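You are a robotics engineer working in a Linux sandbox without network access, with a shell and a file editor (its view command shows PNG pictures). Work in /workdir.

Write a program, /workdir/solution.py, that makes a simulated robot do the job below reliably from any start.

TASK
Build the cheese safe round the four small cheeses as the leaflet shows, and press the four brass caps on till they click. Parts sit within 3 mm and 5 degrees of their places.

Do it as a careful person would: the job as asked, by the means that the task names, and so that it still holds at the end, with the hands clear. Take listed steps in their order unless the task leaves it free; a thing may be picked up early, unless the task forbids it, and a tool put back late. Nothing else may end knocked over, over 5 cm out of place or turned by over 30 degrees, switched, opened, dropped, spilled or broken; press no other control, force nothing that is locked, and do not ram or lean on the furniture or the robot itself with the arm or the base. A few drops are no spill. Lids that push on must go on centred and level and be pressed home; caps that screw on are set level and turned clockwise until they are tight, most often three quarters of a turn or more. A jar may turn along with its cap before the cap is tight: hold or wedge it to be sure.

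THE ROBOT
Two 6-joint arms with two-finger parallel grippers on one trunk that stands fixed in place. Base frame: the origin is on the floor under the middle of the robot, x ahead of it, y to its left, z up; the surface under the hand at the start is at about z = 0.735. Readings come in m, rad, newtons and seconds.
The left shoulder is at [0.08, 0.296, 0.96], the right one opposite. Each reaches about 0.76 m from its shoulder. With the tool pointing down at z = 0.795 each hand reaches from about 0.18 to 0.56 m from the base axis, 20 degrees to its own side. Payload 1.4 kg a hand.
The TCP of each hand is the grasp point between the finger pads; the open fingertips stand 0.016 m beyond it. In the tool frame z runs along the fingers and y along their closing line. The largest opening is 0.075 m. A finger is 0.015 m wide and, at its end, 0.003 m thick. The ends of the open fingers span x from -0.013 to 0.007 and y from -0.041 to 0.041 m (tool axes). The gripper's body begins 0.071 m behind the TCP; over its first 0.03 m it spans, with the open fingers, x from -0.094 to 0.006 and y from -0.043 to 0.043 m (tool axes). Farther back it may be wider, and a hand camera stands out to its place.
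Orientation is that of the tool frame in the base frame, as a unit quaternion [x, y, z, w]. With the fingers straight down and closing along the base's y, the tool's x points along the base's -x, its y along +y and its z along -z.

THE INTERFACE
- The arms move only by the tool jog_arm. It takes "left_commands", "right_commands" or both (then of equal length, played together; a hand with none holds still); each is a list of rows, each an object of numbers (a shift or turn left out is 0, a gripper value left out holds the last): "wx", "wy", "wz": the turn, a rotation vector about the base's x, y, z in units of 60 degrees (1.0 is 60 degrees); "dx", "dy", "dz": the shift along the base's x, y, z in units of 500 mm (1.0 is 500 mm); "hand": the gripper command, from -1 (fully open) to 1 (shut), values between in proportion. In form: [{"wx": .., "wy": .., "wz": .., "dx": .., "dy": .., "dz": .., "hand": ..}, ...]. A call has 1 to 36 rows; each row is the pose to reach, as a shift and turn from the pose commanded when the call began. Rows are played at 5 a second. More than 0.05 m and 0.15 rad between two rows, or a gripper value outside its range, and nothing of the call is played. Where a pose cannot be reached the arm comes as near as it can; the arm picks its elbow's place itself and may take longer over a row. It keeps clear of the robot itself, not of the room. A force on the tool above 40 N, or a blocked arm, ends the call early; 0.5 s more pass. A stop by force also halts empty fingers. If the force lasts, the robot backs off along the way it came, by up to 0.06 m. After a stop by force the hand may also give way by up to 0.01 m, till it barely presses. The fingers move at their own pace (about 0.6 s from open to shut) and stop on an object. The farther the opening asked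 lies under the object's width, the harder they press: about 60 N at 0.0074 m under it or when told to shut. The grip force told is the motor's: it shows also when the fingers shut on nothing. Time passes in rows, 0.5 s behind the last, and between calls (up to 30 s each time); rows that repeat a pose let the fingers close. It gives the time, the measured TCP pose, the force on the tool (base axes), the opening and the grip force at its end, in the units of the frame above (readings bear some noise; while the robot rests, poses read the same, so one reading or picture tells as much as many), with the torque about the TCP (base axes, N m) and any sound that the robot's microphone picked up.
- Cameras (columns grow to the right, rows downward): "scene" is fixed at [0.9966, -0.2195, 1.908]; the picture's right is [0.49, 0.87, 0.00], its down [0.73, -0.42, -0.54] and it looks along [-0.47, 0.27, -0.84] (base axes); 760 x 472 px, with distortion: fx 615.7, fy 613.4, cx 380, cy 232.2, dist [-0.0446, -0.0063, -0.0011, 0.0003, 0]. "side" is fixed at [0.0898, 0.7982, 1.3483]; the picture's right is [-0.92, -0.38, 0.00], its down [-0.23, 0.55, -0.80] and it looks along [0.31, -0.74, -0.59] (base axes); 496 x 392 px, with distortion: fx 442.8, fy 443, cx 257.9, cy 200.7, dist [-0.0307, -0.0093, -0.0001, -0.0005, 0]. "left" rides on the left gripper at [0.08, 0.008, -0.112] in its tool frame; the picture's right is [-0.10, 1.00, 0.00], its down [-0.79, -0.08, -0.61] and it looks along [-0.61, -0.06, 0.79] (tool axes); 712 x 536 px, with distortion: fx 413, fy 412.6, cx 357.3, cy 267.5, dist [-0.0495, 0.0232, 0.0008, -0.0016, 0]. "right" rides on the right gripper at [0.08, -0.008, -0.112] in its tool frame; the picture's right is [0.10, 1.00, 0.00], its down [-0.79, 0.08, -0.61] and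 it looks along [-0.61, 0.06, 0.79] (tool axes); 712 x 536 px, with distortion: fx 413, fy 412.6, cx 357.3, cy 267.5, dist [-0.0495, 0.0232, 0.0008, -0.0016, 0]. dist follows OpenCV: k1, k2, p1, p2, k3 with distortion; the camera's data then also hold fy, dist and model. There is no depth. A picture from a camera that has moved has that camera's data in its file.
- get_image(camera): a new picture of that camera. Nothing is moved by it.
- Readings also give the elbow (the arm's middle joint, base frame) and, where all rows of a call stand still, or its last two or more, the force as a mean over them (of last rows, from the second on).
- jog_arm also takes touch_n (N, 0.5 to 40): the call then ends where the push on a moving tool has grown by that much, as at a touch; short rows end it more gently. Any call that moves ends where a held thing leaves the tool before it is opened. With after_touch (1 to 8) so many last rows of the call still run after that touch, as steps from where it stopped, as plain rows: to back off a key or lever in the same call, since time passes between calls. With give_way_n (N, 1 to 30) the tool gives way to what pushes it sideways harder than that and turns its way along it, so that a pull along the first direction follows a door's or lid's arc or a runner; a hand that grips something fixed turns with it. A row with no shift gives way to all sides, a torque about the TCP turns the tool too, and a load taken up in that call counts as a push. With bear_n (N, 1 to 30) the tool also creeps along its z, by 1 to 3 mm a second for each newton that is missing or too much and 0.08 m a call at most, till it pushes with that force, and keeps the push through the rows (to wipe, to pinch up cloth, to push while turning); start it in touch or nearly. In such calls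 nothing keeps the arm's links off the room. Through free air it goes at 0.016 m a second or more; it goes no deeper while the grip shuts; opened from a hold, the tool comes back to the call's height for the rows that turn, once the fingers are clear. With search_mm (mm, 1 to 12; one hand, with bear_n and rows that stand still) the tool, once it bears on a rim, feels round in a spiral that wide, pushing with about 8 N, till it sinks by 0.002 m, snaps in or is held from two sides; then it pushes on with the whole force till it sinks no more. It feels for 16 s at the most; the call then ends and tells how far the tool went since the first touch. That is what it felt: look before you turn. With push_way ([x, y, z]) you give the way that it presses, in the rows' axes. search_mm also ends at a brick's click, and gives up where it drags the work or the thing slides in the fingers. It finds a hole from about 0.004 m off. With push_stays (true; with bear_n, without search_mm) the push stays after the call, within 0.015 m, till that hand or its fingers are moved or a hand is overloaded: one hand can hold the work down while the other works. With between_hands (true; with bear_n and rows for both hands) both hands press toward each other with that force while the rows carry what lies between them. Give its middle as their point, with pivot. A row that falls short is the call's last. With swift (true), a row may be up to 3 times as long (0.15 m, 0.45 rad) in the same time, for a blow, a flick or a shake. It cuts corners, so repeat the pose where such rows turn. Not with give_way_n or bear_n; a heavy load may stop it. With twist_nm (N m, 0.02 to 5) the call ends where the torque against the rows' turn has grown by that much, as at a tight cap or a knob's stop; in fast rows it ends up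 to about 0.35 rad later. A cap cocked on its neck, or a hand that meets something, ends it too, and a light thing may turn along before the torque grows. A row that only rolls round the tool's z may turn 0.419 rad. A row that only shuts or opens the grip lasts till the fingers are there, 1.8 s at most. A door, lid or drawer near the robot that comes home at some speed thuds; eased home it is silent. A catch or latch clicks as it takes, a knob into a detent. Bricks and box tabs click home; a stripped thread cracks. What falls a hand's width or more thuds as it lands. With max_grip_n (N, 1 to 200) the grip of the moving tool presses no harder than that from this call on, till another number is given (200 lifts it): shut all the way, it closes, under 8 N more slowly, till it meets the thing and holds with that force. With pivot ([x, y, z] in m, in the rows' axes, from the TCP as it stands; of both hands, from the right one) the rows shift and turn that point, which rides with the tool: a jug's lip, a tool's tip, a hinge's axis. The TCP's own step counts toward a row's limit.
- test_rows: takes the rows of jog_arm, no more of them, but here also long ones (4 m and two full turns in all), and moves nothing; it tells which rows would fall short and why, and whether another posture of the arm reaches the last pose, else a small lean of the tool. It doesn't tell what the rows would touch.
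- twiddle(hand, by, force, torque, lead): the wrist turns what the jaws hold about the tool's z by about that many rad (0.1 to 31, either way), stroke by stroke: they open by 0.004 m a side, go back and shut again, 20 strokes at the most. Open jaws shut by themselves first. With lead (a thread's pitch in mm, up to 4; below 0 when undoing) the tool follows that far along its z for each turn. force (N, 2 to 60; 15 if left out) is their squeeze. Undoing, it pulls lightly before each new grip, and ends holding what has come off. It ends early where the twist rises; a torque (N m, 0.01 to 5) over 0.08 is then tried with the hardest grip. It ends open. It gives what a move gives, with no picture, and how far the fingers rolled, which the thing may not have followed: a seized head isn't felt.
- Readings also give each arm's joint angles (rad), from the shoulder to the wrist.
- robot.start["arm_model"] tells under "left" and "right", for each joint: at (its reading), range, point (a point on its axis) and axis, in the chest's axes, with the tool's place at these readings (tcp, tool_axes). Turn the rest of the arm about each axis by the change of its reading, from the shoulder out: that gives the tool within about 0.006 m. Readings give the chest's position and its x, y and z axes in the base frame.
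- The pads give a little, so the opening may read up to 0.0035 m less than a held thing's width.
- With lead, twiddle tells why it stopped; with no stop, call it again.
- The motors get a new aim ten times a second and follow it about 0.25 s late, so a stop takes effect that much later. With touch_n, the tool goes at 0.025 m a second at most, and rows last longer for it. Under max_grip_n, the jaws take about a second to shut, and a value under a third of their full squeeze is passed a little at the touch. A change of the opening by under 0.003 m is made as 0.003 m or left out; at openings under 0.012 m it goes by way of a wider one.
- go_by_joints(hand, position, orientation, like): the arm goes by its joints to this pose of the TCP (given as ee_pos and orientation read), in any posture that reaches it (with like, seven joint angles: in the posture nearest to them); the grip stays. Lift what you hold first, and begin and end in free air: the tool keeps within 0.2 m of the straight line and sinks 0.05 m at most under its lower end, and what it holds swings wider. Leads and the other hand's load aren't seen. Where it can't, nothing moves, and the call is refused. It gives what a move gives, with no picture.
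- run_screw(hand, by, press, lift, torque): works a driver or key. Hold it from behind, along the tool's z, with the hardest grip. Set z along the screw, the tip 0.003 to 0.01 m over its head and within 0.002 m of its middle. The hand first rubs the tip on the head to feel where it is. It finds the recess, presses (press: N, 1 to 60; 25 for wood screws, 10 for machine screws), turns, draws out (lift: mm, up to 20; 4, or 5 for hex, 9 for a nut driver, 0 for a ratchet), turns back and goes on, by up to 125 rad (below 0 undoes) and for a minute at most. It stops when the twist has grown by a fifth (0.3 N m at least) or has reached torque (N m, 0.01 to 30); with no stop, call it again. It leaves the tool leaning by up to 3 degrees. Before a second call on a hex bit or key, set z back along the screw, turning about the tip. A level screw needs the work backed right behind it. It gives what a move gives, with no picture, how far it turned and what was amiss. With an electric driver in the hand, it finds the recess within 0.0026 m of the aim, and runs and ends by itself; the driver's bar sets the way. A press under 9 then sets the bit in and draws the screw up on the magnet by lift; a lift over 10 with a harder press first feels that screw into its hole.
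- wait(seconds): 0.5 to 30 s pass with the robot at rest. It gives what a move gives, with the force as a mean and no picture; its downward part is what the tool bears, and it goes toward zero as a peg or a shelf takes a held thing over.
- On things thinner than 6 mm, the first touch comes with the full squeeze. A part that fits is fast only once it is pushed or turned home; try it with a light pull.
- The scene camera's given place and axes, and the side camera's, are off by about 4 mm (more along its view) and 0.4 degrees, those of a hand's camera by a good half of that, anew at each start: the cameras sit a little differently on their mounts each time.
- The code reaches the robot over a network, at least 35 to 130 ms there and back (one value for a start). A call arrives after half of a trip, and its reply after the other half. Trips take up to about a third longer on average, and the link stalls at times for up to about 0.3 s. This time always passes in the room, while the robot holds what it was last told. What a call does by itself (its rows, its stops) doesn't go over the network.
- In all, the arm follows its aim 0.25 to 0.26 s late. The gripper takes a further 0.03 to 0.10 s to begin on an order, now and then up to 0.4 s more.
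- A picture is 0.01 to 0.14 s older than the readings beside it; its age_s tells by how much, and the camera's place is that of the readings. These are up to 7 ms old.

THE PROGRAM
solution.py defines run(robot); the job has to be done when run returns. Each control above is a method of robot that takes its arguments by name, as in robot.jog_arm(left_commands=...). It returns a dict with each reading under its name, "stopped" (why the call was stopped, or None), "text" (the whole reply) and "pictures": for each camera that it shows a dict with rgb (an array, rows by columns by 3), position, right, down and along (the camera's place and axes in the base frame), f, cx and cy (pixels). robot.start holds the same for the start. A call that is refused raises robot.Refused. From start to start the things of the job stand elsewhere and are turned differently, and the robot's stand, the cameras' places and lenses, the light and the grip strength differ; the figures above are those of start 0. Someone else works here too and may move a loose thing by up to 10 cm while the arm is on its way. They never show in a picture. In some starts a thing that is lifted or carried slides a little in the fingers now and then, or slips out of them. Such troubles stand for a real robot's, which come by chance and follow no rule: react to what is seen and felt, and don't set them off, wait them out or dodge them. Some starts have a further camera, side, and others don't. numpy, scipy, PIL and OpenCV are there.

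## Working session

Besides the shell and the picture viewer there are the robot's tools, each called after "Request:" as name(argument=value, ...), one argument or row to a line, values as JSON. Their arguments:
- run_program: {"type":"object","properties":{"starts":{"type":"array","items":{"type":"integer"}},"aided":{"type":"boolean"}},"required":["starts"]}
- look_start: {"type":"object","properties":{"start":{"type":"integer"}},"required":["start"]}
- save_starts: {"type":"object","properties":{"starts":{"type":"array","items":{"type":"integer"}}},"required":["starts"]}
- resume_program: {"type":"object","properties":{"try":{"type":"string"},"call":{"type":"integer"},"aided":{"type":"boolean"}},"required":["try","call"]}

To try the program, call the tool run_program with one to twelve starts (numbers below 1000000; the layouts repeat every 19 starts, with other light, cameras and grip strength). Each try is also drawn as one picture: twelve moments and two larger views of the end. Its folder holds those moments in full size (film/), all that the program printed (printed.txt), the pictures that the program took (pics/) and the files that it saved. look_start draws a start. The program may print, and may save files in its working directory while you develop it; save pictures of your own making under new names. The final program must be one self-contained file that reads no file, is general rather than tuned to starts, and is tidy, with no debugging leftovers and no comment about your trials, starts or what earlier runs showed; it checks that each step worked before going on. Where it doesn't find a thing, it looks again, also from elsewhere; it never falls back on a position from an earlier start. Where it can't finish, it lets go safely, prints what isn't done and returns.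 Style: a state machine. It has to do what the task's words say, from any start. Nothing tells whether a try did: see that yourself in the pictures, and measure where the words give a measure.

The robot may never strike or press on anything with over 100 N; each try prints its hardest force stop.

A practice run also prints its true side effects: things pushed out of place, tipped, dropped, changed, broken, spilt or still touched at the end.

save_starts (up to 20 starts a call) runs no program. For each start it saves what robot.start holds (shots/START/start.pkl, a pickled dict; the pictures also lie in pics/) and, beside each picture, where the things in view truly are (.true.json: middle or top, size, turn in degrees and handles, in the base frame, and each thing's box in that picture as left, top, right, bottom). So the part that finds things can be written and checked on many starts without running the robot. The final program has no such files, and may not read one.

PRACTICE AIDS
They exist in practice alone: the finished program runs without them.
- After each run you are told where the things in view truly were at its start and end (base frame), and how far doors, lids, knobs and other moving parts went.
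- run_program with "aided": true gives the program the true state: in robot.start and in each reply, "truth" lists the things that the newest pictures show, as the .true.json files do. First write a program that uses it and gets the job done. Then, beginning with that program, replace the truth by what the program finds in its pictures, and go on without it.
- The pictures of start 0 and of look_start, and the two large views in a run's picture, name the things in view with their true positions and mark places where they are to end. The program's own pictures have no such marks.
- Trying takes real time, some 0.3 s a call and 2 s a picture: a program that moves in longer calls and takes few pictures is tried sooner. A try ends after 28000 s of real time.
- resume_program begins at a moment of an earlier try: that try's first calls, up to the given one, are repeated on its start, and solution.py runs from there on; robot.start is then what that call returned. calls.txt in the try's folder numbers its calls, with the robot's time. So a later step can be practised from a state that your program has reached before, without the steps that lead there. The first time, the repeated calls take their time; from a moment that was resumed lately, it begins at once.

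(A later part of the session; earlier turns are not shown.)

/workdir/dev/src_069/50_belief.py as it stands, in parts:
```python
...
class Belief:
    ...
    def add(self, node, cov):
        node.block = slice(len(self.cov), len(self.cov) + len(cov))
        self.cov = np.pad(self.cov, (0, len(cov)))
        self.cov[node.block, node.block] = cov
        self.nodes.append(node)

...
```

```bash
cd /workdir && python3 -c "
import random
random.seed(20270101)
a=[742305, 683145, 400459, 891126, 258702]
print([x%19 for x in a])
used={x%19 for x in a}
out=[]
while len(out)<5:
    n=random.randrange(1000,999999)
    if n%19 not in used:
        used.add(n%19); out.append(n)
print(out,[x%19 for x in out])
"; nproc; free -g; df -h /workdir | tail -1; ls runs | tail -5
```

```text
[13, 0, 15, 7, 17]
[876902, 822955, 841720, 688552, 8826] [14, 8, 1, 11, 10]
2
               total        used        free      shared  buff/cache   available
Mem:               3           0           3           0           0           3
Swap:              0           0           0
/dev/vda        252G   32G   50G  40% /
064_start842024
065_start6843
066_start6843
067_start6843
068_start6843
```

Request:
run_program(
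  starts=[742305,683145,400459,891126,258702,876902,822955,841720,688552,8826],
  aided=false,
)

```text
start 742305: the program ran to its end; ended at 1435 s after 743 calls; force stops 0; side effects: none; picture: runs/069_start742305/film.png
truly, at the start (base frame, m): marble base middle [0.548, 0.055, 0.749], turned -106.0 degrees; grooved post middle [0.634, 0.36, 0.815], turned -94.0 degrees; grooved post middle [0.631, 0.308, 0.815], turned -94.0 degrees; grooved post middle [0.627, 0.257, 0.815], turned -94.0 degrees; grooved post middle [0.624, 0.205, 0.815], turned -94.0 degrees; slatted rack middle [0.624, -0.151, 0.759], turned -7.0 degrees; small round cheese middle [0.38, 0.152, 0.756], turned -90.0 degrees; small round cheese middle [0.38, 0.082, 0.756], turned -20.0 degrees; small round cheese middle [0.38, 0.012, 0.756], turned 50.0 degrees; small round cheese middle [0.342, -0.07, 0.753], turned -135.0 degrees; mesh panel middle [0.372, 0.27, 0.794], turned -88.0 degrees; mesh panel middle [0.422, 0.272, 0.794], turned -88.0 degrees; mesh panel middle [0.472, 0.274, 0.794], turned -88.0 degrees; mesh panel middle [0.522, 0.276, 0.794], turned -88.0 degrees; green roof middle [0.445, -0.203, 0.759], turned -90.0 degrees; brass acorn cap middle [0.732, -0.327, 0.744], turned 89.0 degrees
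truly, at the end (base frame, m): marble base middle [0.548, 0.055, 0.749], turned -106.0 degrees; grooved post middle [0.596, -0.032, 0.821], turned -106.0 degrees; grooved post middle [0.634, 0.103, 0.821], turned -106.0 degrees; grooved post middle [0.5, 0.142, 0.821], turned -106.0 degrees; grooved post middle [0.461, 0.007, 0.821], turned -106.0 degrees; slatted rack middle [0.548, 0.055, 0.781], turned -16.0 degrees; small round cheese middle [0.511, 0.034, 0.78], turned -105.0 degrees; small round cheese middle [0.568, 0.018, 0.78], turned -19.0 degrees; small round cheese middle [0.586, 0.076, 0.78], turned 97.0 degrees; small round cheese middle [0.528, 0.092, 0.78], turned -106.0 degrees; mesh panel middle [0.615, 0.035, 0.817], turned -106.0 degrees; mesh panel middle [0.48, 0.075, 0.817], turned -106.0 degrees; mesh panel middle [0.528, -0.013, 0.817], turned -16.0 degrees; mesh panel middle [0.567, 0.122, 0.817], turned -16.0 degrees; green roof middle [0.548, 0.055, 0.898], turned -106.0 degrees; brass acorn cap middle [0.634, 0.103, 0.897], turned -92.0 degrees
mishap: stopped in row 7 (left hand): the held thing left the tool; the commanded pose is now the measured one
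The cheese safe is built.

start 683145: the program ran to its end; ended at 1304 s after 697 calls; force stops 0; side effects: none; picture: runs/069_start683145/film.png
truly, at the start (base frame, m): marble base middle [0.436, 0.126, 0.749], turned -87.0 degrees; grooved post middle [0.52, 0.434, 0.815], turned -74.0 degrees; grooved post middle [0.534, 0.384, 0.815], turned -74.0 degrees; grooved post middle [0.549, 0.334, 0.815], turned -74.0 degrees; grooved post middle [0.563, 0.285, 0.815], turned -74.0 degrees; slatted rack middle [0.519, -0.046, 0.759], turned 92.0 degrees; small round cheese middle [0.248, 0.254, 0.753], turned -24.0 degrees; small round cheese middle [0.248, 0.171, 0.752], turned 14.0 degrees; small round cheese middle [0.29, 0.104, 0.756], turned 52.0 degrees; small round cheese middle [0.279, 0.021, 0.756], turned 78.0 degrees; mesh panel middle [0.283, 0.387, 0.794], turned -90.0 degrees; mesh panel middle [0.333, 0.387, 0.794], turned -90.0 degrees; mesh panel middle [0.383, 0.387, 0.794], turned -90.0 degrees; mesh panel middle [0.433, 0.387, 0.794], turned -90.0 degrees; green roof middle [0.335, -0.116, 0.759], turned -97.0 degrees; brass acorn cap middle [0.529, -0.157, 0.744], turned 120.0 degrees
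truly, at the end (base frame, m): marble base middle [0.436, 0.126, 0.749], turned -87.0 degrees; grooved post middle [0.369, 0.052, 0.821], turned -177.0 degrees; grooved post middle [0.362, 0.192, 0.821], turned -177.0 degrees; grooved post middle [0.502, 0.2, 0.821], turned -86.0 degrees; grooved post middle [0.509, 0.06, 0.821], turned 2.0 degrees; slatted rack middle [0.436, 0.126, 0.781], turned 94.0 degrees; small round cheese middle [0.463, 0.157, 0.78], turned 88.0 degrees; small round cheese middle [0.468, 0.099, 0.78], turned -43.0 degrees; small round cheese middle [0.408, 0.095, 0.78], turned 57.0 degrees; small round cheese middle [0.404, 0.155, 0.78], turned 113.0 degrees; mesh panel middle [0.44, 0.056, 0.817], turned -177.0 degrees; mesh panel middle [0.365, 0.123, 0.817], turned 93.0 degrees; mesh panel middle [0.431, 0.196, 0.817], turned -177.0 degrees; mesh panel middle [0.506, 0.13, 0.817], turned 93.0 degrees; green roof middle [0.435, 0.127, 0.897], turned -87.0 degrees; brass acorn cap middle [0.502, 0.2, 0.897], turned 91.0 degrees
The cheese safe is built.

start 400459: the program ran to its end; ended at 1308 s after 697 calls; force stops 0; side effects: none; picture: runs/069_start400459/film.png
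truly, at the start (base frame, m): marble base middle [0.524, 0.069, 0.749], turned -90.0 degrees; grooved post middle [0.627, 0.361, 0.815], turned -96.0 degrees; grooved post middle [0.621, 0.309, 0.815], turned -96.0 degrees; grooved post middle [0.616, 0.257, 0.815], turned -96.0 degrees; grooved post middle [0.61, 0.206, 0.815], turned -96.0 degrees; slatted rack middle [0.662, -0.16, 0.759], turned 99.0 degrees; small round cheese middle [0.364, 0.129, 0.756], turned -87.0 degrees; small round cheese middle [0.67, 0.037, 0.748], turned -121.0 degrees; small round cheese middle [0.334, -0.004, 0.753], turned 156.0 degrees; small round cheese middle [0.467, -0.093, 0.748], turned -153.0 degrees; mesh panel middle [0.385, 0.281, 0.794], turned -94.0 degrees; mesh panel middle [0.435, 0.277, 0.794], turned -94.0 degrees; mesh panel middle [0.485, 0.273, 0.794], turned -94.0 degrees; mesh panel middle [0.535, 0.27, 0.794], turned -94.0 degrees; green roof middle [0.418, -0.229, 0.759], turned -90.0 degrees; brass acorn cap middle [0.553, -0.271, 0.744], turned 18.0 degrees
truly, at the end (base frame, m): marble base middle [0.524, 0.069, 0.749], turned -90.0 degrees; grooved post middle [0.593, 0.139, 0.821], turned -179.0 degrees; grooved post middle [0.453, 0.139, 0.821], turned -90.0 degrees; grooved post middle [0.454, -0.002, 0.821], turned -90.0 degrees; grooved post middle [0.594, -0.001, 0.821], turned -90.0 degrees; slatted rack middle [0.524, 0.069, 0.781], turned 91.0 degrees; small round cheese middle [0.495, 0.04, 0.78], turned -33.0 degrees; small round cheese middle [0.553, 0.099, 0.78], turned -76.0 degrees; mesh panel middle [0.594, 0.069, 0.817], turned -90.0 degrees; mesh panel middle [0.453, 0.069, 0.817], turned -90.0 degrees; mesh panel middle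 [0.524, -0.002, 0.817], turned 0.0 degrees; mesh panel middle [0.523, 0.138, 0.817], turned -180.0 degrees; green roof middle [0.524, 0.069, 0.898], turned -90.0 degrees; brass acorn cap middle [0.454, -0.002, 0.897], turned -164.0 degrees; brass acorn cap middle [0.593, 0.139, 0.897], turned 87.0 degrees; brass acorn cap middle [0.594, -0.001, 0.898], turned -167.0 degrees
The cheese safe is built.

start 891126: the program ran to its end; ended at 1345 s after 705 calls; force stops 0; side effects: none; picture: runs/069_start891126/film.png
truly, at the start (base frame, m): marble base middle [0.484, 0.112, 0.749], turned -88.0 degrees; grooved post middle [0.611, 0.403, 0.815], turned -97.0 degrees; grooved post middle [0.604, 0.352, 0.815], turned -97.0 degrees; grooved post middle [0.598, 0.3, 0.815], turned -97.0 degrees; grooved post middle [0.591, 0.249, 0.815], turned -97.0 degrees; slatted rack middle [0.591, -0.087, 0.759], turned 176.0 degrees; small round cheese middle [0.286, 0.198, 0.748], turned -15.0 degrees; small round cheese middle [0.342, 0.092, 0.756], turned -21.0 degrees; small round cheese middle [0.342, 0.022, 0.756], turned 49.0 degrees; small round cheese middle [0.414, -0.049, 0.748], turned -64.0 degrees; mesh panel middle [0.34, 0.336, 0.794], turned -91.0 degrees; mesh panel middle [0.39, 0.335, 0.794], turned -91.0 degrees; mesh panel middle [0.44, 0.334, 0.794], turned -91.0 degrees; mesh panel middle [0.49, 0.334, 0.794], turned -91.0 degrees; green roof middle [0.4, -0.229, 0.759], turned -85.0 degrees; brass acorn cap middle [0.752, -0.213, 0.744], turned -3.0 degrees
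truly, at the end (base frame, m): marble base middle [0.484, 0.112, 0.749], turned -88.0 degrees; grooved post middle [0.416, 0.04, 0.821], turned -88.0 degrees; grooved post middle [0.556, 0.045, 0.821], turned -88.0 degrees; grooved post middle [0.411, 0.18, 0.821], turned -88.0 degrees; grooved post middle [0.551, 0.185, 0.821], turned -178.0 degrees; slatted rack middle [0.484, 0.112, 0.781], turned -178.0 degrees; small round cheese middle [0.455, 0.08, 0.78], turned -60.0 degrees; small round cheese middle [0.513, 0.143, 0.78], turned -24.0 degrees; small round cheese middle [0.515, 0.083, 0.78], turned 67.0 degrees; small round cheese middle [0.453, 0.141, 0.78], turned 45.0 degrees; mesh panel middle [0.553, 0.115, 0.817], turned -88.0 degrees; mesh panel middle [0.481, 0.182, 0.817], turned -178.0 degrees; mesh panel middle [0.413, 0.109, 0.817], turned 92.0 degrees; mesh panel middle [0.485, 0.042, 0.817], turned -178.0 degrees; green roof middle [0.483, 0.112, 0.897], turned -88.0 degrees; brass acorn cap middle [0.411, 0.18, 0.897], turned -119.0 degrees
The cheese safe is built.

start 258702: the program ran to its end; ended at 1324 s after 719 calls; force stops 0; side effects: none; picture: runs/069_start258702/film.png
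truly, at the start (base frame, m): marble base middle [0.439, 0.068, 0.749], turned -91.0 degrees; grooved post middle [0.551, 0.363, 0.815], turned -91.0 degrees; grooved post middle [0.55, 0.311, 0.815], turned -91.0 degrees; grooved post middle [0.549, 0.259, 0.815], turned -91.0 degrees; grooved post middle [0.548, 0.207, 0.815], turned -91.0 degrees; slatted rack middle [0.504, -0.108, 0.759], turned -84.0 degrees; small round cheese middle [0.606, 0.111, 0.748], turned 159.0 degrees; small round cheese middle [0.235, 0.133, 0.752], turned -168.0 degrees; small round cheese middle [0.398, -0.124, 0.748], turned 144.0 degrees; small round cheese middle [0.259, -0.083, 0.756], turned 117.0 degrees; mesh panel middle [0.274, 0.291, 0.794], turned -94.0 degrees; mesh panel middle [0.324, 0.288, 0.794], turned -94.0 degrees; mesh panel middle [0.374, 0.284, 0.794], turned -94.0 degrees; mesh panel middle [0.424, 0.281, 0.794], turned -94.0 degrees; green roof middle [0.332, -0.291, 0.759], turned 171.0 degrees; brass acorn cap middle [0.6, -0.105, 0.744], turned 157.0 degrees
truly, at the end (base frame, m): marble base middle [0.439, 0.068, 0.749], turned -91.0 degrees; grooved post middle [0.508, -0.003, 0.821], turned -92.0 degrees; grooved post middle [0.367, -0.002, 0.821], turned -91.0 degrees; grooved post middle [0.51, 0.137, 0.821], turned -91.0 degrees; grooved post middle [0.37, 0.139, 0.821], turned -91.0 degrees; slatted rack middle [0.439, 0.068, 0.781], turned 89.0 degrees; small round cheese middle [0.408, 0.039, 0.78], turned -153.0 degrees; small round cheese middle [0.41, 0.097, 0.78], turned 16.0 degrees; small round cheese middle [0.468, 0.099, 0.78], turned -6.0 degrees; mesh panel middle [0.509, 0.066, 0.817], turned -91.0 degrees; mesh panel middle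 [0.369, 0.068, 0.817], turned 89.0 degrees; mesh panel middle [0.439, 0.138, 0.817], turned -1.0 degrees; mesh panel middle [0.437, -0.002, 0.817], turned -1.0 degrees; green roof middle [0.439, 0.068, 0.898], turned 179.0 degrees; brass acorn cap middle [0.367, -0.002, 0.897], turned 150.0 degrees; brass acorn cap middle [0.51, 0.137, 0.897], turned 159.0 degrees
mishap: the panel rests on a post
The cheese safe is built.

start 876902: the program ran to its end; ended at 1461 s after 720 calls; force stops 0; side effects: none; picture: runs/069_start876902/film.png
truly, at the start (base frame, m): marble base middle [0.42, 0.149, 0.749], turned -93.0 degrees; grooved post middle [0.534, 0.454, 0.815], turned -80.0 degrees; grooved post middle [0.544, 0.403, 0.815], turned -80.0 degrees; grooved post middle [0.553, 0.351, 0.815], turned -80.0 degrees; grooved post middle [0.563, 0.3, 0.815], turned -80.0 degrees; slatted rack middle [0.583, -0.197, 0.759], turned -8.0 degrees; small round cheese middle [0.268, 0.259, 0.756], turned -87.0 degrees; small round cheese middle [0.277, -0.035, 0.748], turned 162.0 degrees; small round cheese middle [0.516, -0.029, 0.748], turned 136.0 degrees; small round cheese middle [0.274, 0.094, 0.756], turned 136.0 degrees; mesh panel middle [0.289, 0.386, 0.794], turned -90.0 degrees; mesh panel middle [0.339, 0.386, 0.794], turned -90.0 degrees; mesh panel middle [0.389, 0.387, 0.794], turned -90.0 degrees; mesh panel middle [0.439, 0.387, 0.794], turned -90.0 degrees; green roof middle [0.329, -0.183, 0.759], turned -95.0 degrees; brass acorn cap middle [0.572, 0.243, 0.744], turned 69.0 degrees
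truly, at the end (base frame, m): marble base middle [0.42, 0.149, 0.749], turned -93.0 degrees; grooved post middle [0.346, 0.083, 0.821], turned 87.0 degrees; grooved post middle [0.486, 0.075, 0.821], turned 176.0 degrees; grooved post middle [0.494, 0.215, 0.821], turned 87.0 degrees; grooved post middle [0.354, 0.222, 0.821], turned -93.0 degrees; slatted rack middle [0.42, 0.148, 0.781], turned -4.0 degrees; small round cheese middle [0.45, 0.176, 0.78], turned -2.0 degrees; small round cheese middle [0.448, 0.116, 0.78], turned 144.0 degrees; small round cheese middle [0.387, 0.119, 0.78], turned 147.0 degrees; small round cheese middle [0.392, 0.18, 0.78], turned -169.0 degrees; mesh panel middle [0.35, 0.153, 0.817], turned 87.0 degrees; mesh panel middle [0.49, 0.145, 0.817], turned -93.0 degrees; mesh panel middle [0.416, 0.079, 0.817], turned 177.0 degrees; mesh panel middle [0.423, 0.218, 0.817], turned 177.0 degrees; green roof middle [0.42, 0.149, 0.898], turned -93.0 degrees; brass acorn cap middle [0.354, 0.222, 0.897], turned 100.0 degrees
mishap: the panel rests on a post
The cheese safe is built.

start 822955: the program ran to its end; ended at 1465 s after 759 calls; force stops 0; side effects: none; picture: runs/069_start822955/film.png
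truly, at the start (base frame, m): marble base middle [0.497, 0.056, 0.749], turned 94.0 degrees; grooved post middle [0.568, 0.346, 0.815], turned -91.0 degrees; grooved post middle [0.567, 0.294, 0.815], turned -91.0 degrees; grooved post middle [0.565, 0.242, 0.815], turned -91.0 degrees; grooved post middle [0.564, 0.19, 0.815], turned -91.0 degrees; slatted rack middle [0.592, -0.167, 0.759], turned -100.0 degrees; small round cheese middle [0.343, 0.164, 0.756], turned -96.0 degrees; small round cheese middle [0.335, 0.094, 0.756], turned -26.0 degrees; small round cheese middle [0.363, 0.021, 0.753], turned -117.0 degrees; small round cheese middle [0.303, -0.076, 0.753], turned 149.0 degrees; mesh panel middle [0.314, 0.289, 0.794], turned -89.0 degrees; mesh panel middle [0.364, 0.29, 0.794], turned -89.0 degrees; mesh panel middle [0.414, 0.291, 0.794], turned -89.0 degrees; mesh panel middle [0.464, 0.292, 0.794], turned -89.0 degrees; green roof middle [0.399, -0.273, 0.759], turned -10.0 degrees; brass acorn cap middle [0.663, -0.016, 0.744], turned 51.0 degrees
truly, at the end (base frame, m): marble base middle [0.497, 0.056, 0.749], turned 94.0 degrees; grooved post middle [0.431, -0.018, 0.821], turned -86.0 degrees; grooved post middle [0.562, 0.13, 0.821], turned -86.0 degrees; grooved post middle [0.571, -0.009, 0.821], turned -86.0 degrees; grooved post middle [0.422, 0.121, 0.821], turned -86.0 degrees; slatted rack middle [0.496, 0.057, 0.781], turned -86.0 degrees; small round cheese middle [0.525, 0.089, 0.78], turned -126.0 degrees; small round cheese middle [0.527, 0.029, 0.78], turned -150.0 degrees; mesh panel middle [0.566, 0.06, 0.817], turned -86.0 degrees; mesh panel middle [0.491, 0.126, 0.817], turned 4.0 degrees; mesh panel middle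 [0.427, 0.052, 0.817], turned -86.0 degrees; mesh panel middle [0.501, -0.014, 0.817], turned 4.0 degrees; green roof middle [0.497, 0.056, 0.897], turned 4.0 degrees; brass acorn cap middle [0.422, 0.121, 0.897], turned -148.0 degrees; brass acorn cap middle [0.571, -0.009, 0.897], turned -74.0 degrees; brass acorn cap middle [0.431, -0.018, 0.897], turned -129.0 degrees
The cheese safe is built.

start 841720: the program ran to its end; ended at 1609 s after 830 calls; force stops 0; side effects: none; picture: runs/069_start841720/film.png
truly, at the start (base frame, m): marble base middle [0.435, 0.042, 0.749], turned -91.0 degrees; grooved post middle [0.526, 0.342, 0.815], turned -91.0 degrees; grooved post middle [0.525, 0.29, 0.815], turned -91.0 degrees; grooved post middle [0.524, 0.238, 0.815], turned -91.0 degrees; grooved post middle [0.523, 0.186, 0.815], turned -91.0 degrees; slatted rack middle [0.505, -0.149, 0.759], turned -95.0 degrees; small round cheese middle [0.283, 0.152, 0.756], turned 168.0 degrees; small round cheese middle [0.264, 0.089, 0.756], turned -21.0 degrees; small round cheese middle [0.262, 0.019, 0.756], turned 49.0 degrees; small round cheese middle [0.261, -0.051, 0.756], turned 119.0 degrees; mesh panel middle [0.299, 0.28, 0.794], turned -91.0 degrees; mesh panel middle [0.348, 0.279, 0.794], turned -91.0 degrees; mesh panel middle [0.398, 0.277, 0.794], turned -91.0 degrees; mesh panel middle [0.448, 0.276, 0.794], turned -91.0 degrees; green roof middle [0.325, -0.205, 0.759], turned -92.0 degrees; brass acorn cap middle [0.58, -0.053, 0.744], turned 95.0 degrees
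truly, at the end (base frame, m): marble base middle [0.435, 0.042, 0.749], turned -91.0 degrees; grooved post middle [0.366, 0.114, 0.821], turned -1.0 degrees; grooved post middle [0.363, -0.027, 0.821], turned -1.0 degrees; grooved post middle [0.507, 0.11, 0.821], turned -1.0 degrees; grooved post middle [0.503, -0.03, 0.821], turned -2.0 degrees; slatted rack middle [0.435, 0.042, 0.781], turned -92.0 degrees; small round cheese middle [0.405, 0.073, 0.78], turned -13.0 degrees; small round cheese middle [0.464, 0.011, 0.78], turned 38.0 degrees; small round cheese middle [0.404, 0.013, 0.78], turned -11.0 degrees; small round cheese middle [0.466, 0.071, 0.78], turned -105.0 degrees; mesh panel middle [0.505, 0.04, 0.817], turned -91.0 degrees; mesh panel middle [0.365, 0.043, 0.817], turned 89.0 degrees; mesh panel middle [0.436, 0.112, 0.817], turned 179.0 degrees; mesh panel middle [0.433, -0.029, 0.817], turned -1.0 degrees; green roof middle [0.435, 0.041, 0.897], turned -1.0 degrees; brass acorn cap middle [0.507, 0.11, 0.897], turned 136.0 degrees
mishap: the panel sits askew
mishap: stopped in row 5 (right hand): the held thing left the tool; the commanded pose is now the measured one
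mishap: stopped in row 7 (right hand): the held thing left the tool; the commanded pose is now the measured one
The cheese safe is built.

start 688552: the program ran to its end; ended at 1362 s after 698 calls; force stops 0; side effects: none; picture: runs/069_start688552/film.png
truly, at the start (base frame, m): marble base middle [0.482, 0.097, 0.749], turned -90.0 degrees; grooved post middle [0.591, 0.386, 0.815], turned -74.0 degrees; grooved post middle [0.605, 0.336, 0.815], turned -74.0 degrees; grooved post middle [0.619, 0.286, 0.815], turned -74.0 degrees; grooved post middle [0.632, 0.236, 0.815], turned -74.0 degrees; slatted rack middle [0.565, -0.095, 0.759], turned -81.0 degrees; small round cheese middle [0.339, 0.218, 0.756], turned -29.0 degrees; small round cheese middle [0.316, 0.145, 0.756], turned 153.0 degrees; small round cheese middle [0.307, 0.06, 0.756], turned 76.0 degrees; small round cheese middle [0.326, -0.009, 0.756], turned 118.0 degrees; mesh panel middle [0.333, 0.337, 0.794], turned -90.0 degrees; mesh panel middle [0.383, 0.337, 0.794], turned -90.0 degrees; mesh panel middle [0.433, 0.337, 0.794], turned -90.0 degrees; mesh panel middle [0.483, 0.337, 0.794], turned -90.0 degrees; green roof middle [0.388, -0.186, 0.759], turned -87.0 degrees; brass acorn cap middle [0.54, -0.21, 0.744], turned 87.0 degrees
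truly, at the end (base frame, m): marble base middle [0.482, 0.097, 0.749], turned -90.0 degrees; grooved post middle [0.412, 0.167, 0.821], turned -90.0 degrees; grooved post middle [0.552, 0.167, 0.821], turned -180.0 degrees; grooved post middle [0.552, 0.027, 0.821], turned -90.0 degrees; grooved post middle [0.412, 0.027, 0.821], turned -90.0 degrees; slatted rack middle [0.482, 0.097, 0.781], turned -91.0 degrees; small round cheese middle [0.514, 0.127, 0.78], turned 91.0 degrees; small round cheese middle [0.454, 0.128, 0.78], turned -178.0 degrees; small round cheese middle [0.512, 0.066, 0.78], turned 135.0 degrees; small round cheese middle [0.451, 0.068, 0.78], turned -62.0 degrees; mesh panel middle [0.552, 0.097, 0.817], turned -90.0 degrees; mesh panel middle [0.482, 0.027, 0.817], turned 180.0 degrees; mesh panel middle [0.481, 0.167, 0.817], turned -180.0 degrees; mesh panel middle [0.412, 0.098, 0.817], turned 90.0 degrees; green roof middle [0.482, 0.097, 0.897], turned -90.0 degrees; brass acorn cap middle [0.412, 0.027, 0.897], turned -139.0 degrees
The cheese safe is built.

start 8826: the program ran to its end; ended at 1432 s after 794 calls; force stops 0; side effects: none; picture: runs/069_start8826/film.png
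truly, at the start (base frame, m): marble base middle [0.432, 0.037, 0.749], turned -95.0 degrees; grooved post middle [0.527, 0.359, 0.815], turned -88.0 degrees; grooved post middle [0.528, 0.307, 0.815], turned -88.0 degrees; grooved post middle [0.53, 0.255, 0.815], turned -88.0 degrees; grooved post middle [0.532, 0.203, 0.815], turned -88.0 degrees; slatted rack middle [0.513, -0.167, 0.759], turned -95.0 degrees; small round cheese middle [0.351, 0.173, 0.748], turned -6.0 degrees; small round cheese middle [0.28, 0.082, 0.756], turned -20.0 degrees; small round cheese middle [0.28, 0.012, 0.756], turned 50.0 degrees; small round cheese middle [0.28, -0.058, 0.756], turned 120.0 degrees; mesh panel middle [0.283, 0.287, 0.794], turned -90.0 degrees; mesh panel middle [0.333, 0.287, 0.794], turned -90.0 degrees; mesh panel middle [0.383, 0.287, 0.794], turned -90.0 degrees; mesh panel middle [0.433, 0.287, 0.794], turned -90.0 degrees; green roof middle [0.35, -0.19, 0.759], turned -90.0 degrees; brass acorn cap middle [0.228, -0.127, 0.744], turned -156.0 degrees
truly, at the end (base frame, m): marble base middle [0.432, 0.037, 0.749], turned -95.0 degrees; grooved post middle [0.495, -0.039, 0.821], turned -95.0 degrees; grooved post middle [0.356, -0.027, 0.821], turned -95.0 degrees; grooved post middle [0.368, 0.113, 0.821], turned -95.0 degrees; grooved post middle [0.508, 0.101, 0.821], turned -95.0 degrees; slatted rack middle [0.433, 0.036, 0.781], turned 85.0 degrees; small round cheese middle [0.399, 0.008, 0.78], turned -72.0 degrees; small round cheese middle [0.462, 0.005, 0.78], turned -129.0 degrees; small round cheese middle [0.465, 0.063, 0.78], turned 63.0 degrees; small round cheese middle [0.405, 0.069, 0.78], turned -155.0 degrees; mesh panel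 middle [0.501, 0.031, 0.817], turned -95.0 degrees; mesh panel middle [0.438, 0.106, 0.817], turned 175.0 degrees; mesh panel middle [0.362, 0.042, 0.817], turned -95.0 degrees; mesh panel middle [0.425, -0.033, 0.817], turned -5.0 degrees; green roof middle [0.432, 0.037, 0.898], turned -95.0 degrees; brass acorn cap middle [0.508, 0.101, 0.897], turned -53.0 degrees
mishap: the cap did not go down
mishap: the cap did not go down
mishap: the cap did not go down
The cheese safe is built.
```

```bash
cd /workdir && cat dev/ends.py && cat dev/four.py && python3 dev/ends.py 069 && cp v/a.png v/ends069.png; ls runs/069_start8826; ls runs/069_start8826/film
```

```text
import sys,glob,cv2,numpy as np,json
# ends.py PREFIX x,y x,y ... : the safe in the last film frame of each run
runs=sorted(glob.glob('/workdir/runs/%s_*'%sys.argv[1]),key=lambda s:int(s.split('start')[1])); tiles=[]
for d in runs:
    im=cv2.imread(sorted(glob.glob(d+'/film/*.png'))[-1]); b,g,r=[np.log(c.astype(float)+12) for c in cv2.split(im)]
    m=cv2.blur((((g-r)>0.12)&(g>4.7)&(g-b>0)).astype(np.float32),(45,45)); H,W=m.shape
    m[:H//5]=0; m[:,:W//4]=0; m[:,3*W//4:]=0
    y,x=np.unravel_index(m.argmax(),m.shape); h=int(0.115*W); y+=h//5
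    t=cv2.resize(np.pad(im,((h,h),(h,h),(0,0)))[y:y+2*h,x:x+2*h],(440,440),interpolation=cv2.INTER_CUBIC)
    cv2.putText(t,d.split('start')[1],(5,22),0,.8,(0,255,255),2); tiles.append(t)
c=3
while len(tiles)%c: tiles.append(tiles[0]*0)
cv2.imwrite('/workdir/v/a.png',np.vstack([np.hstack(tiles[i:i+c]) for i in range(0,len(tiles),c)]))
import sys,glob,cv2,numpy as np,json,re
# four.py PREFIX x,y per run (base middle): a hand picture from after the cheeses, before the panels, that best shows the rack
tiles=[]; B={a.split('=')[0]:np.array([*map(float,a.split('=')[1].split(',')),.78]) for a in sys.argv[2:]}
for d in sorted(glob.glob('/workdir/runs/%s_*'%sys.argv[1]),key=lambda s:int(s.split('start')[1])):
    s=d.split('start')[1]; best=None
    fs=sorted(glob.glob(d+'/pics/*.png'),key=lambda f:int(f.split('/')[-1].split('_')[0]))
    for f in fs:
        n=int(f.split('/')[-1].split('_')[0])
        if not 290<n<400 or not f.endswith(('left.png','right.png')): continue
        j=json.load(open(f[:-4]+'.json')); P=np.array([j['right'],j['down'],j['along']])@(B[s]-j['position'])
        if P[2]<.1: continue
        uv=P[:2]/P[2]*j['f']+(j['cx'],j['cy']); r=.075*j['f']/P[2]
        if min(uv)<r*.8 or uv[0]>712-r*.8: continue
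        im=cv2.imread(f); t=cv2.getRectSubPix(im,(int(2*r),int(2*r)),tuple(uv)); t=cv2.resize(t,(300,300)); g=t.astype(float)
        steep=-(B[s]-j['position'])[2]/np.linalg.norm(P); dark=((g.max(2)-g.min(2)<18)&(g.max(2)<110)).mean(); m=steep-2*dark
        if best is None or m>best[0]: best=(m,t,n)
    t=best[1]; cv2.putText(t,'%s #%d'%(s,best[2]),(5,22),0,.7,(0,255,255),2); tiles.append(t)
while len(tiles)%5: tiles.append(tiles[0]*0)
cv2.imwrite('/workdir/v/a.png',np.vstack([np.hstack(tiles[i:i+5]) for i in range(0,len(tiles),5)]))
calls.txt
film
film.png
pics
printed.txt
solution.py
00_0s.png
01_38s.png
02_85s.png
03_153s.png
04_227s.png
05_320s.png
06_494s.png
07_686s.png
08_894s.png
09_1048s.png
10_1229s.png
11_1432s.png
```

View /workdir/v/ends069.png

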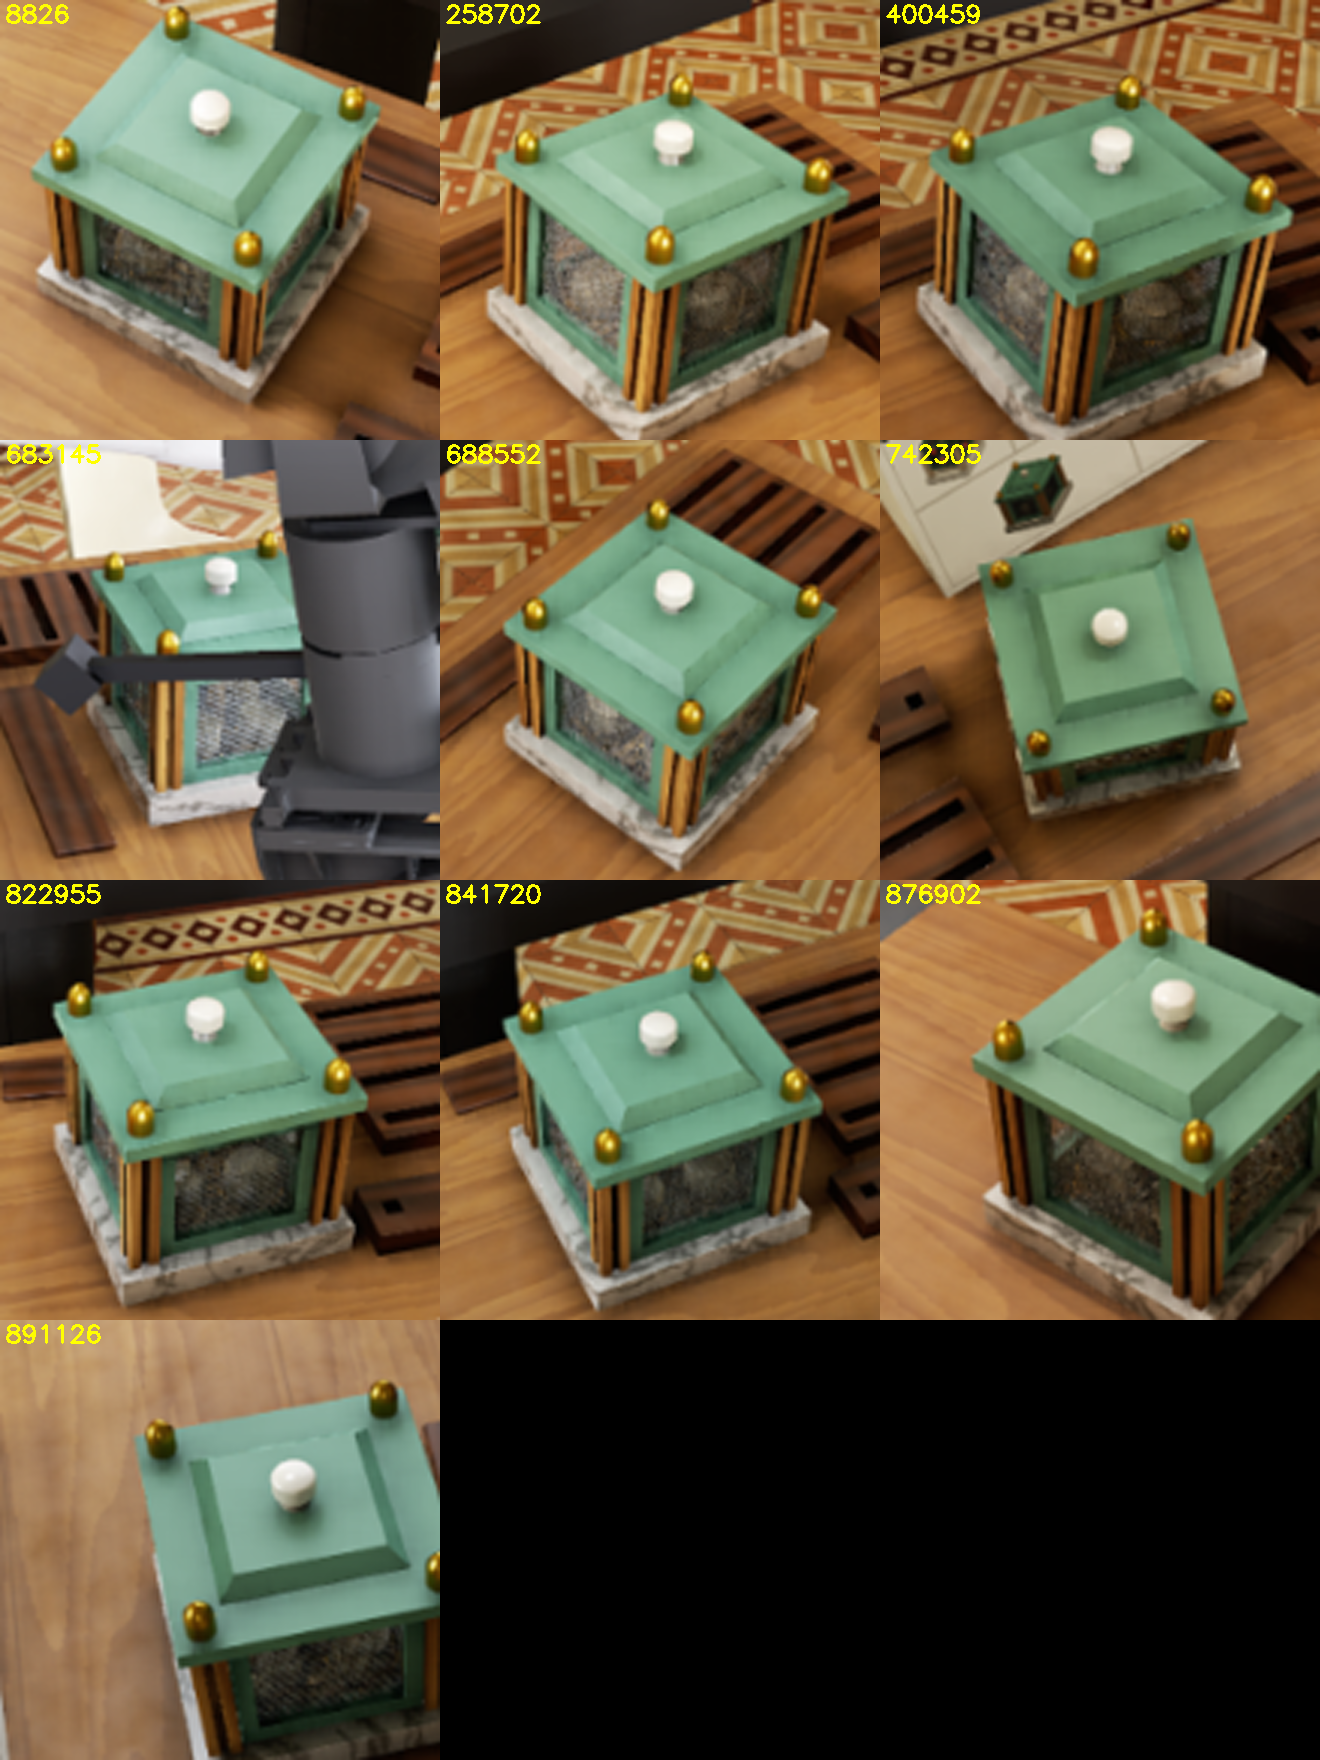

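```bash
cd /workdir && python3 dev/four.py 069 742305=0.548,0.055 683145=0.436,0.126 400459=0.524,0.069 891126=0.484,0.112 258702=0.439,0.068 876902=0.42,0.149 822955=0.497,0.056 841720=0.435,0.042 688552=0.482,0.097 8826=0.432,0.037 && cp v/a.png v/four069.png; for d in runs/069_*; do echo $d $(grep -ci "click" $d/calls.txt) ; done; tail -5 runs/069_start683145/calls.txt | cut -c1-250; grep -n -i "click" solution.py
```

```text
runs/069_start258702 0
runs/069_start400459 0
runs/069_start683145 0
runs/069_start688552 0
runs/069_start742305 0
runs/069_start822955 0
runs/069_start841720 0
runs/069_start876902 0
runs/069_start8826 0
runs/069_start891126 0
693 1294.7 s jog_arm
694 1296.4 s jog_arm
695 1297.6 s jog_arm
696 1299.2 s jog_arm
697 1303.8 s jog_arm
1500:        self.snaps += any(sound in str(reply.get("heard")) for sound in ("snap", "click"))
1916:        """Whether there is still work to do here. A cap that won't click after some presses is left as it is."""
2425:    def clicked(self):
2426:        """Whether a cap has clicked since it was picked up."""
2626:        if not seen and not self.clicked():
2629:        if place.suits(self.offset()) or self.clicked():
2637:        """Takes a cap anew from above, and presses harder and harder until it clicks. If that fails twice, it is set anew."""
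2640:        if not self.clicked():
2651:                if not self.clicked():
2656:        if not self.clicked():
2660:            raise Trouble("the cap did not click")
2685:        if over and arm.held and self.clicked():
```

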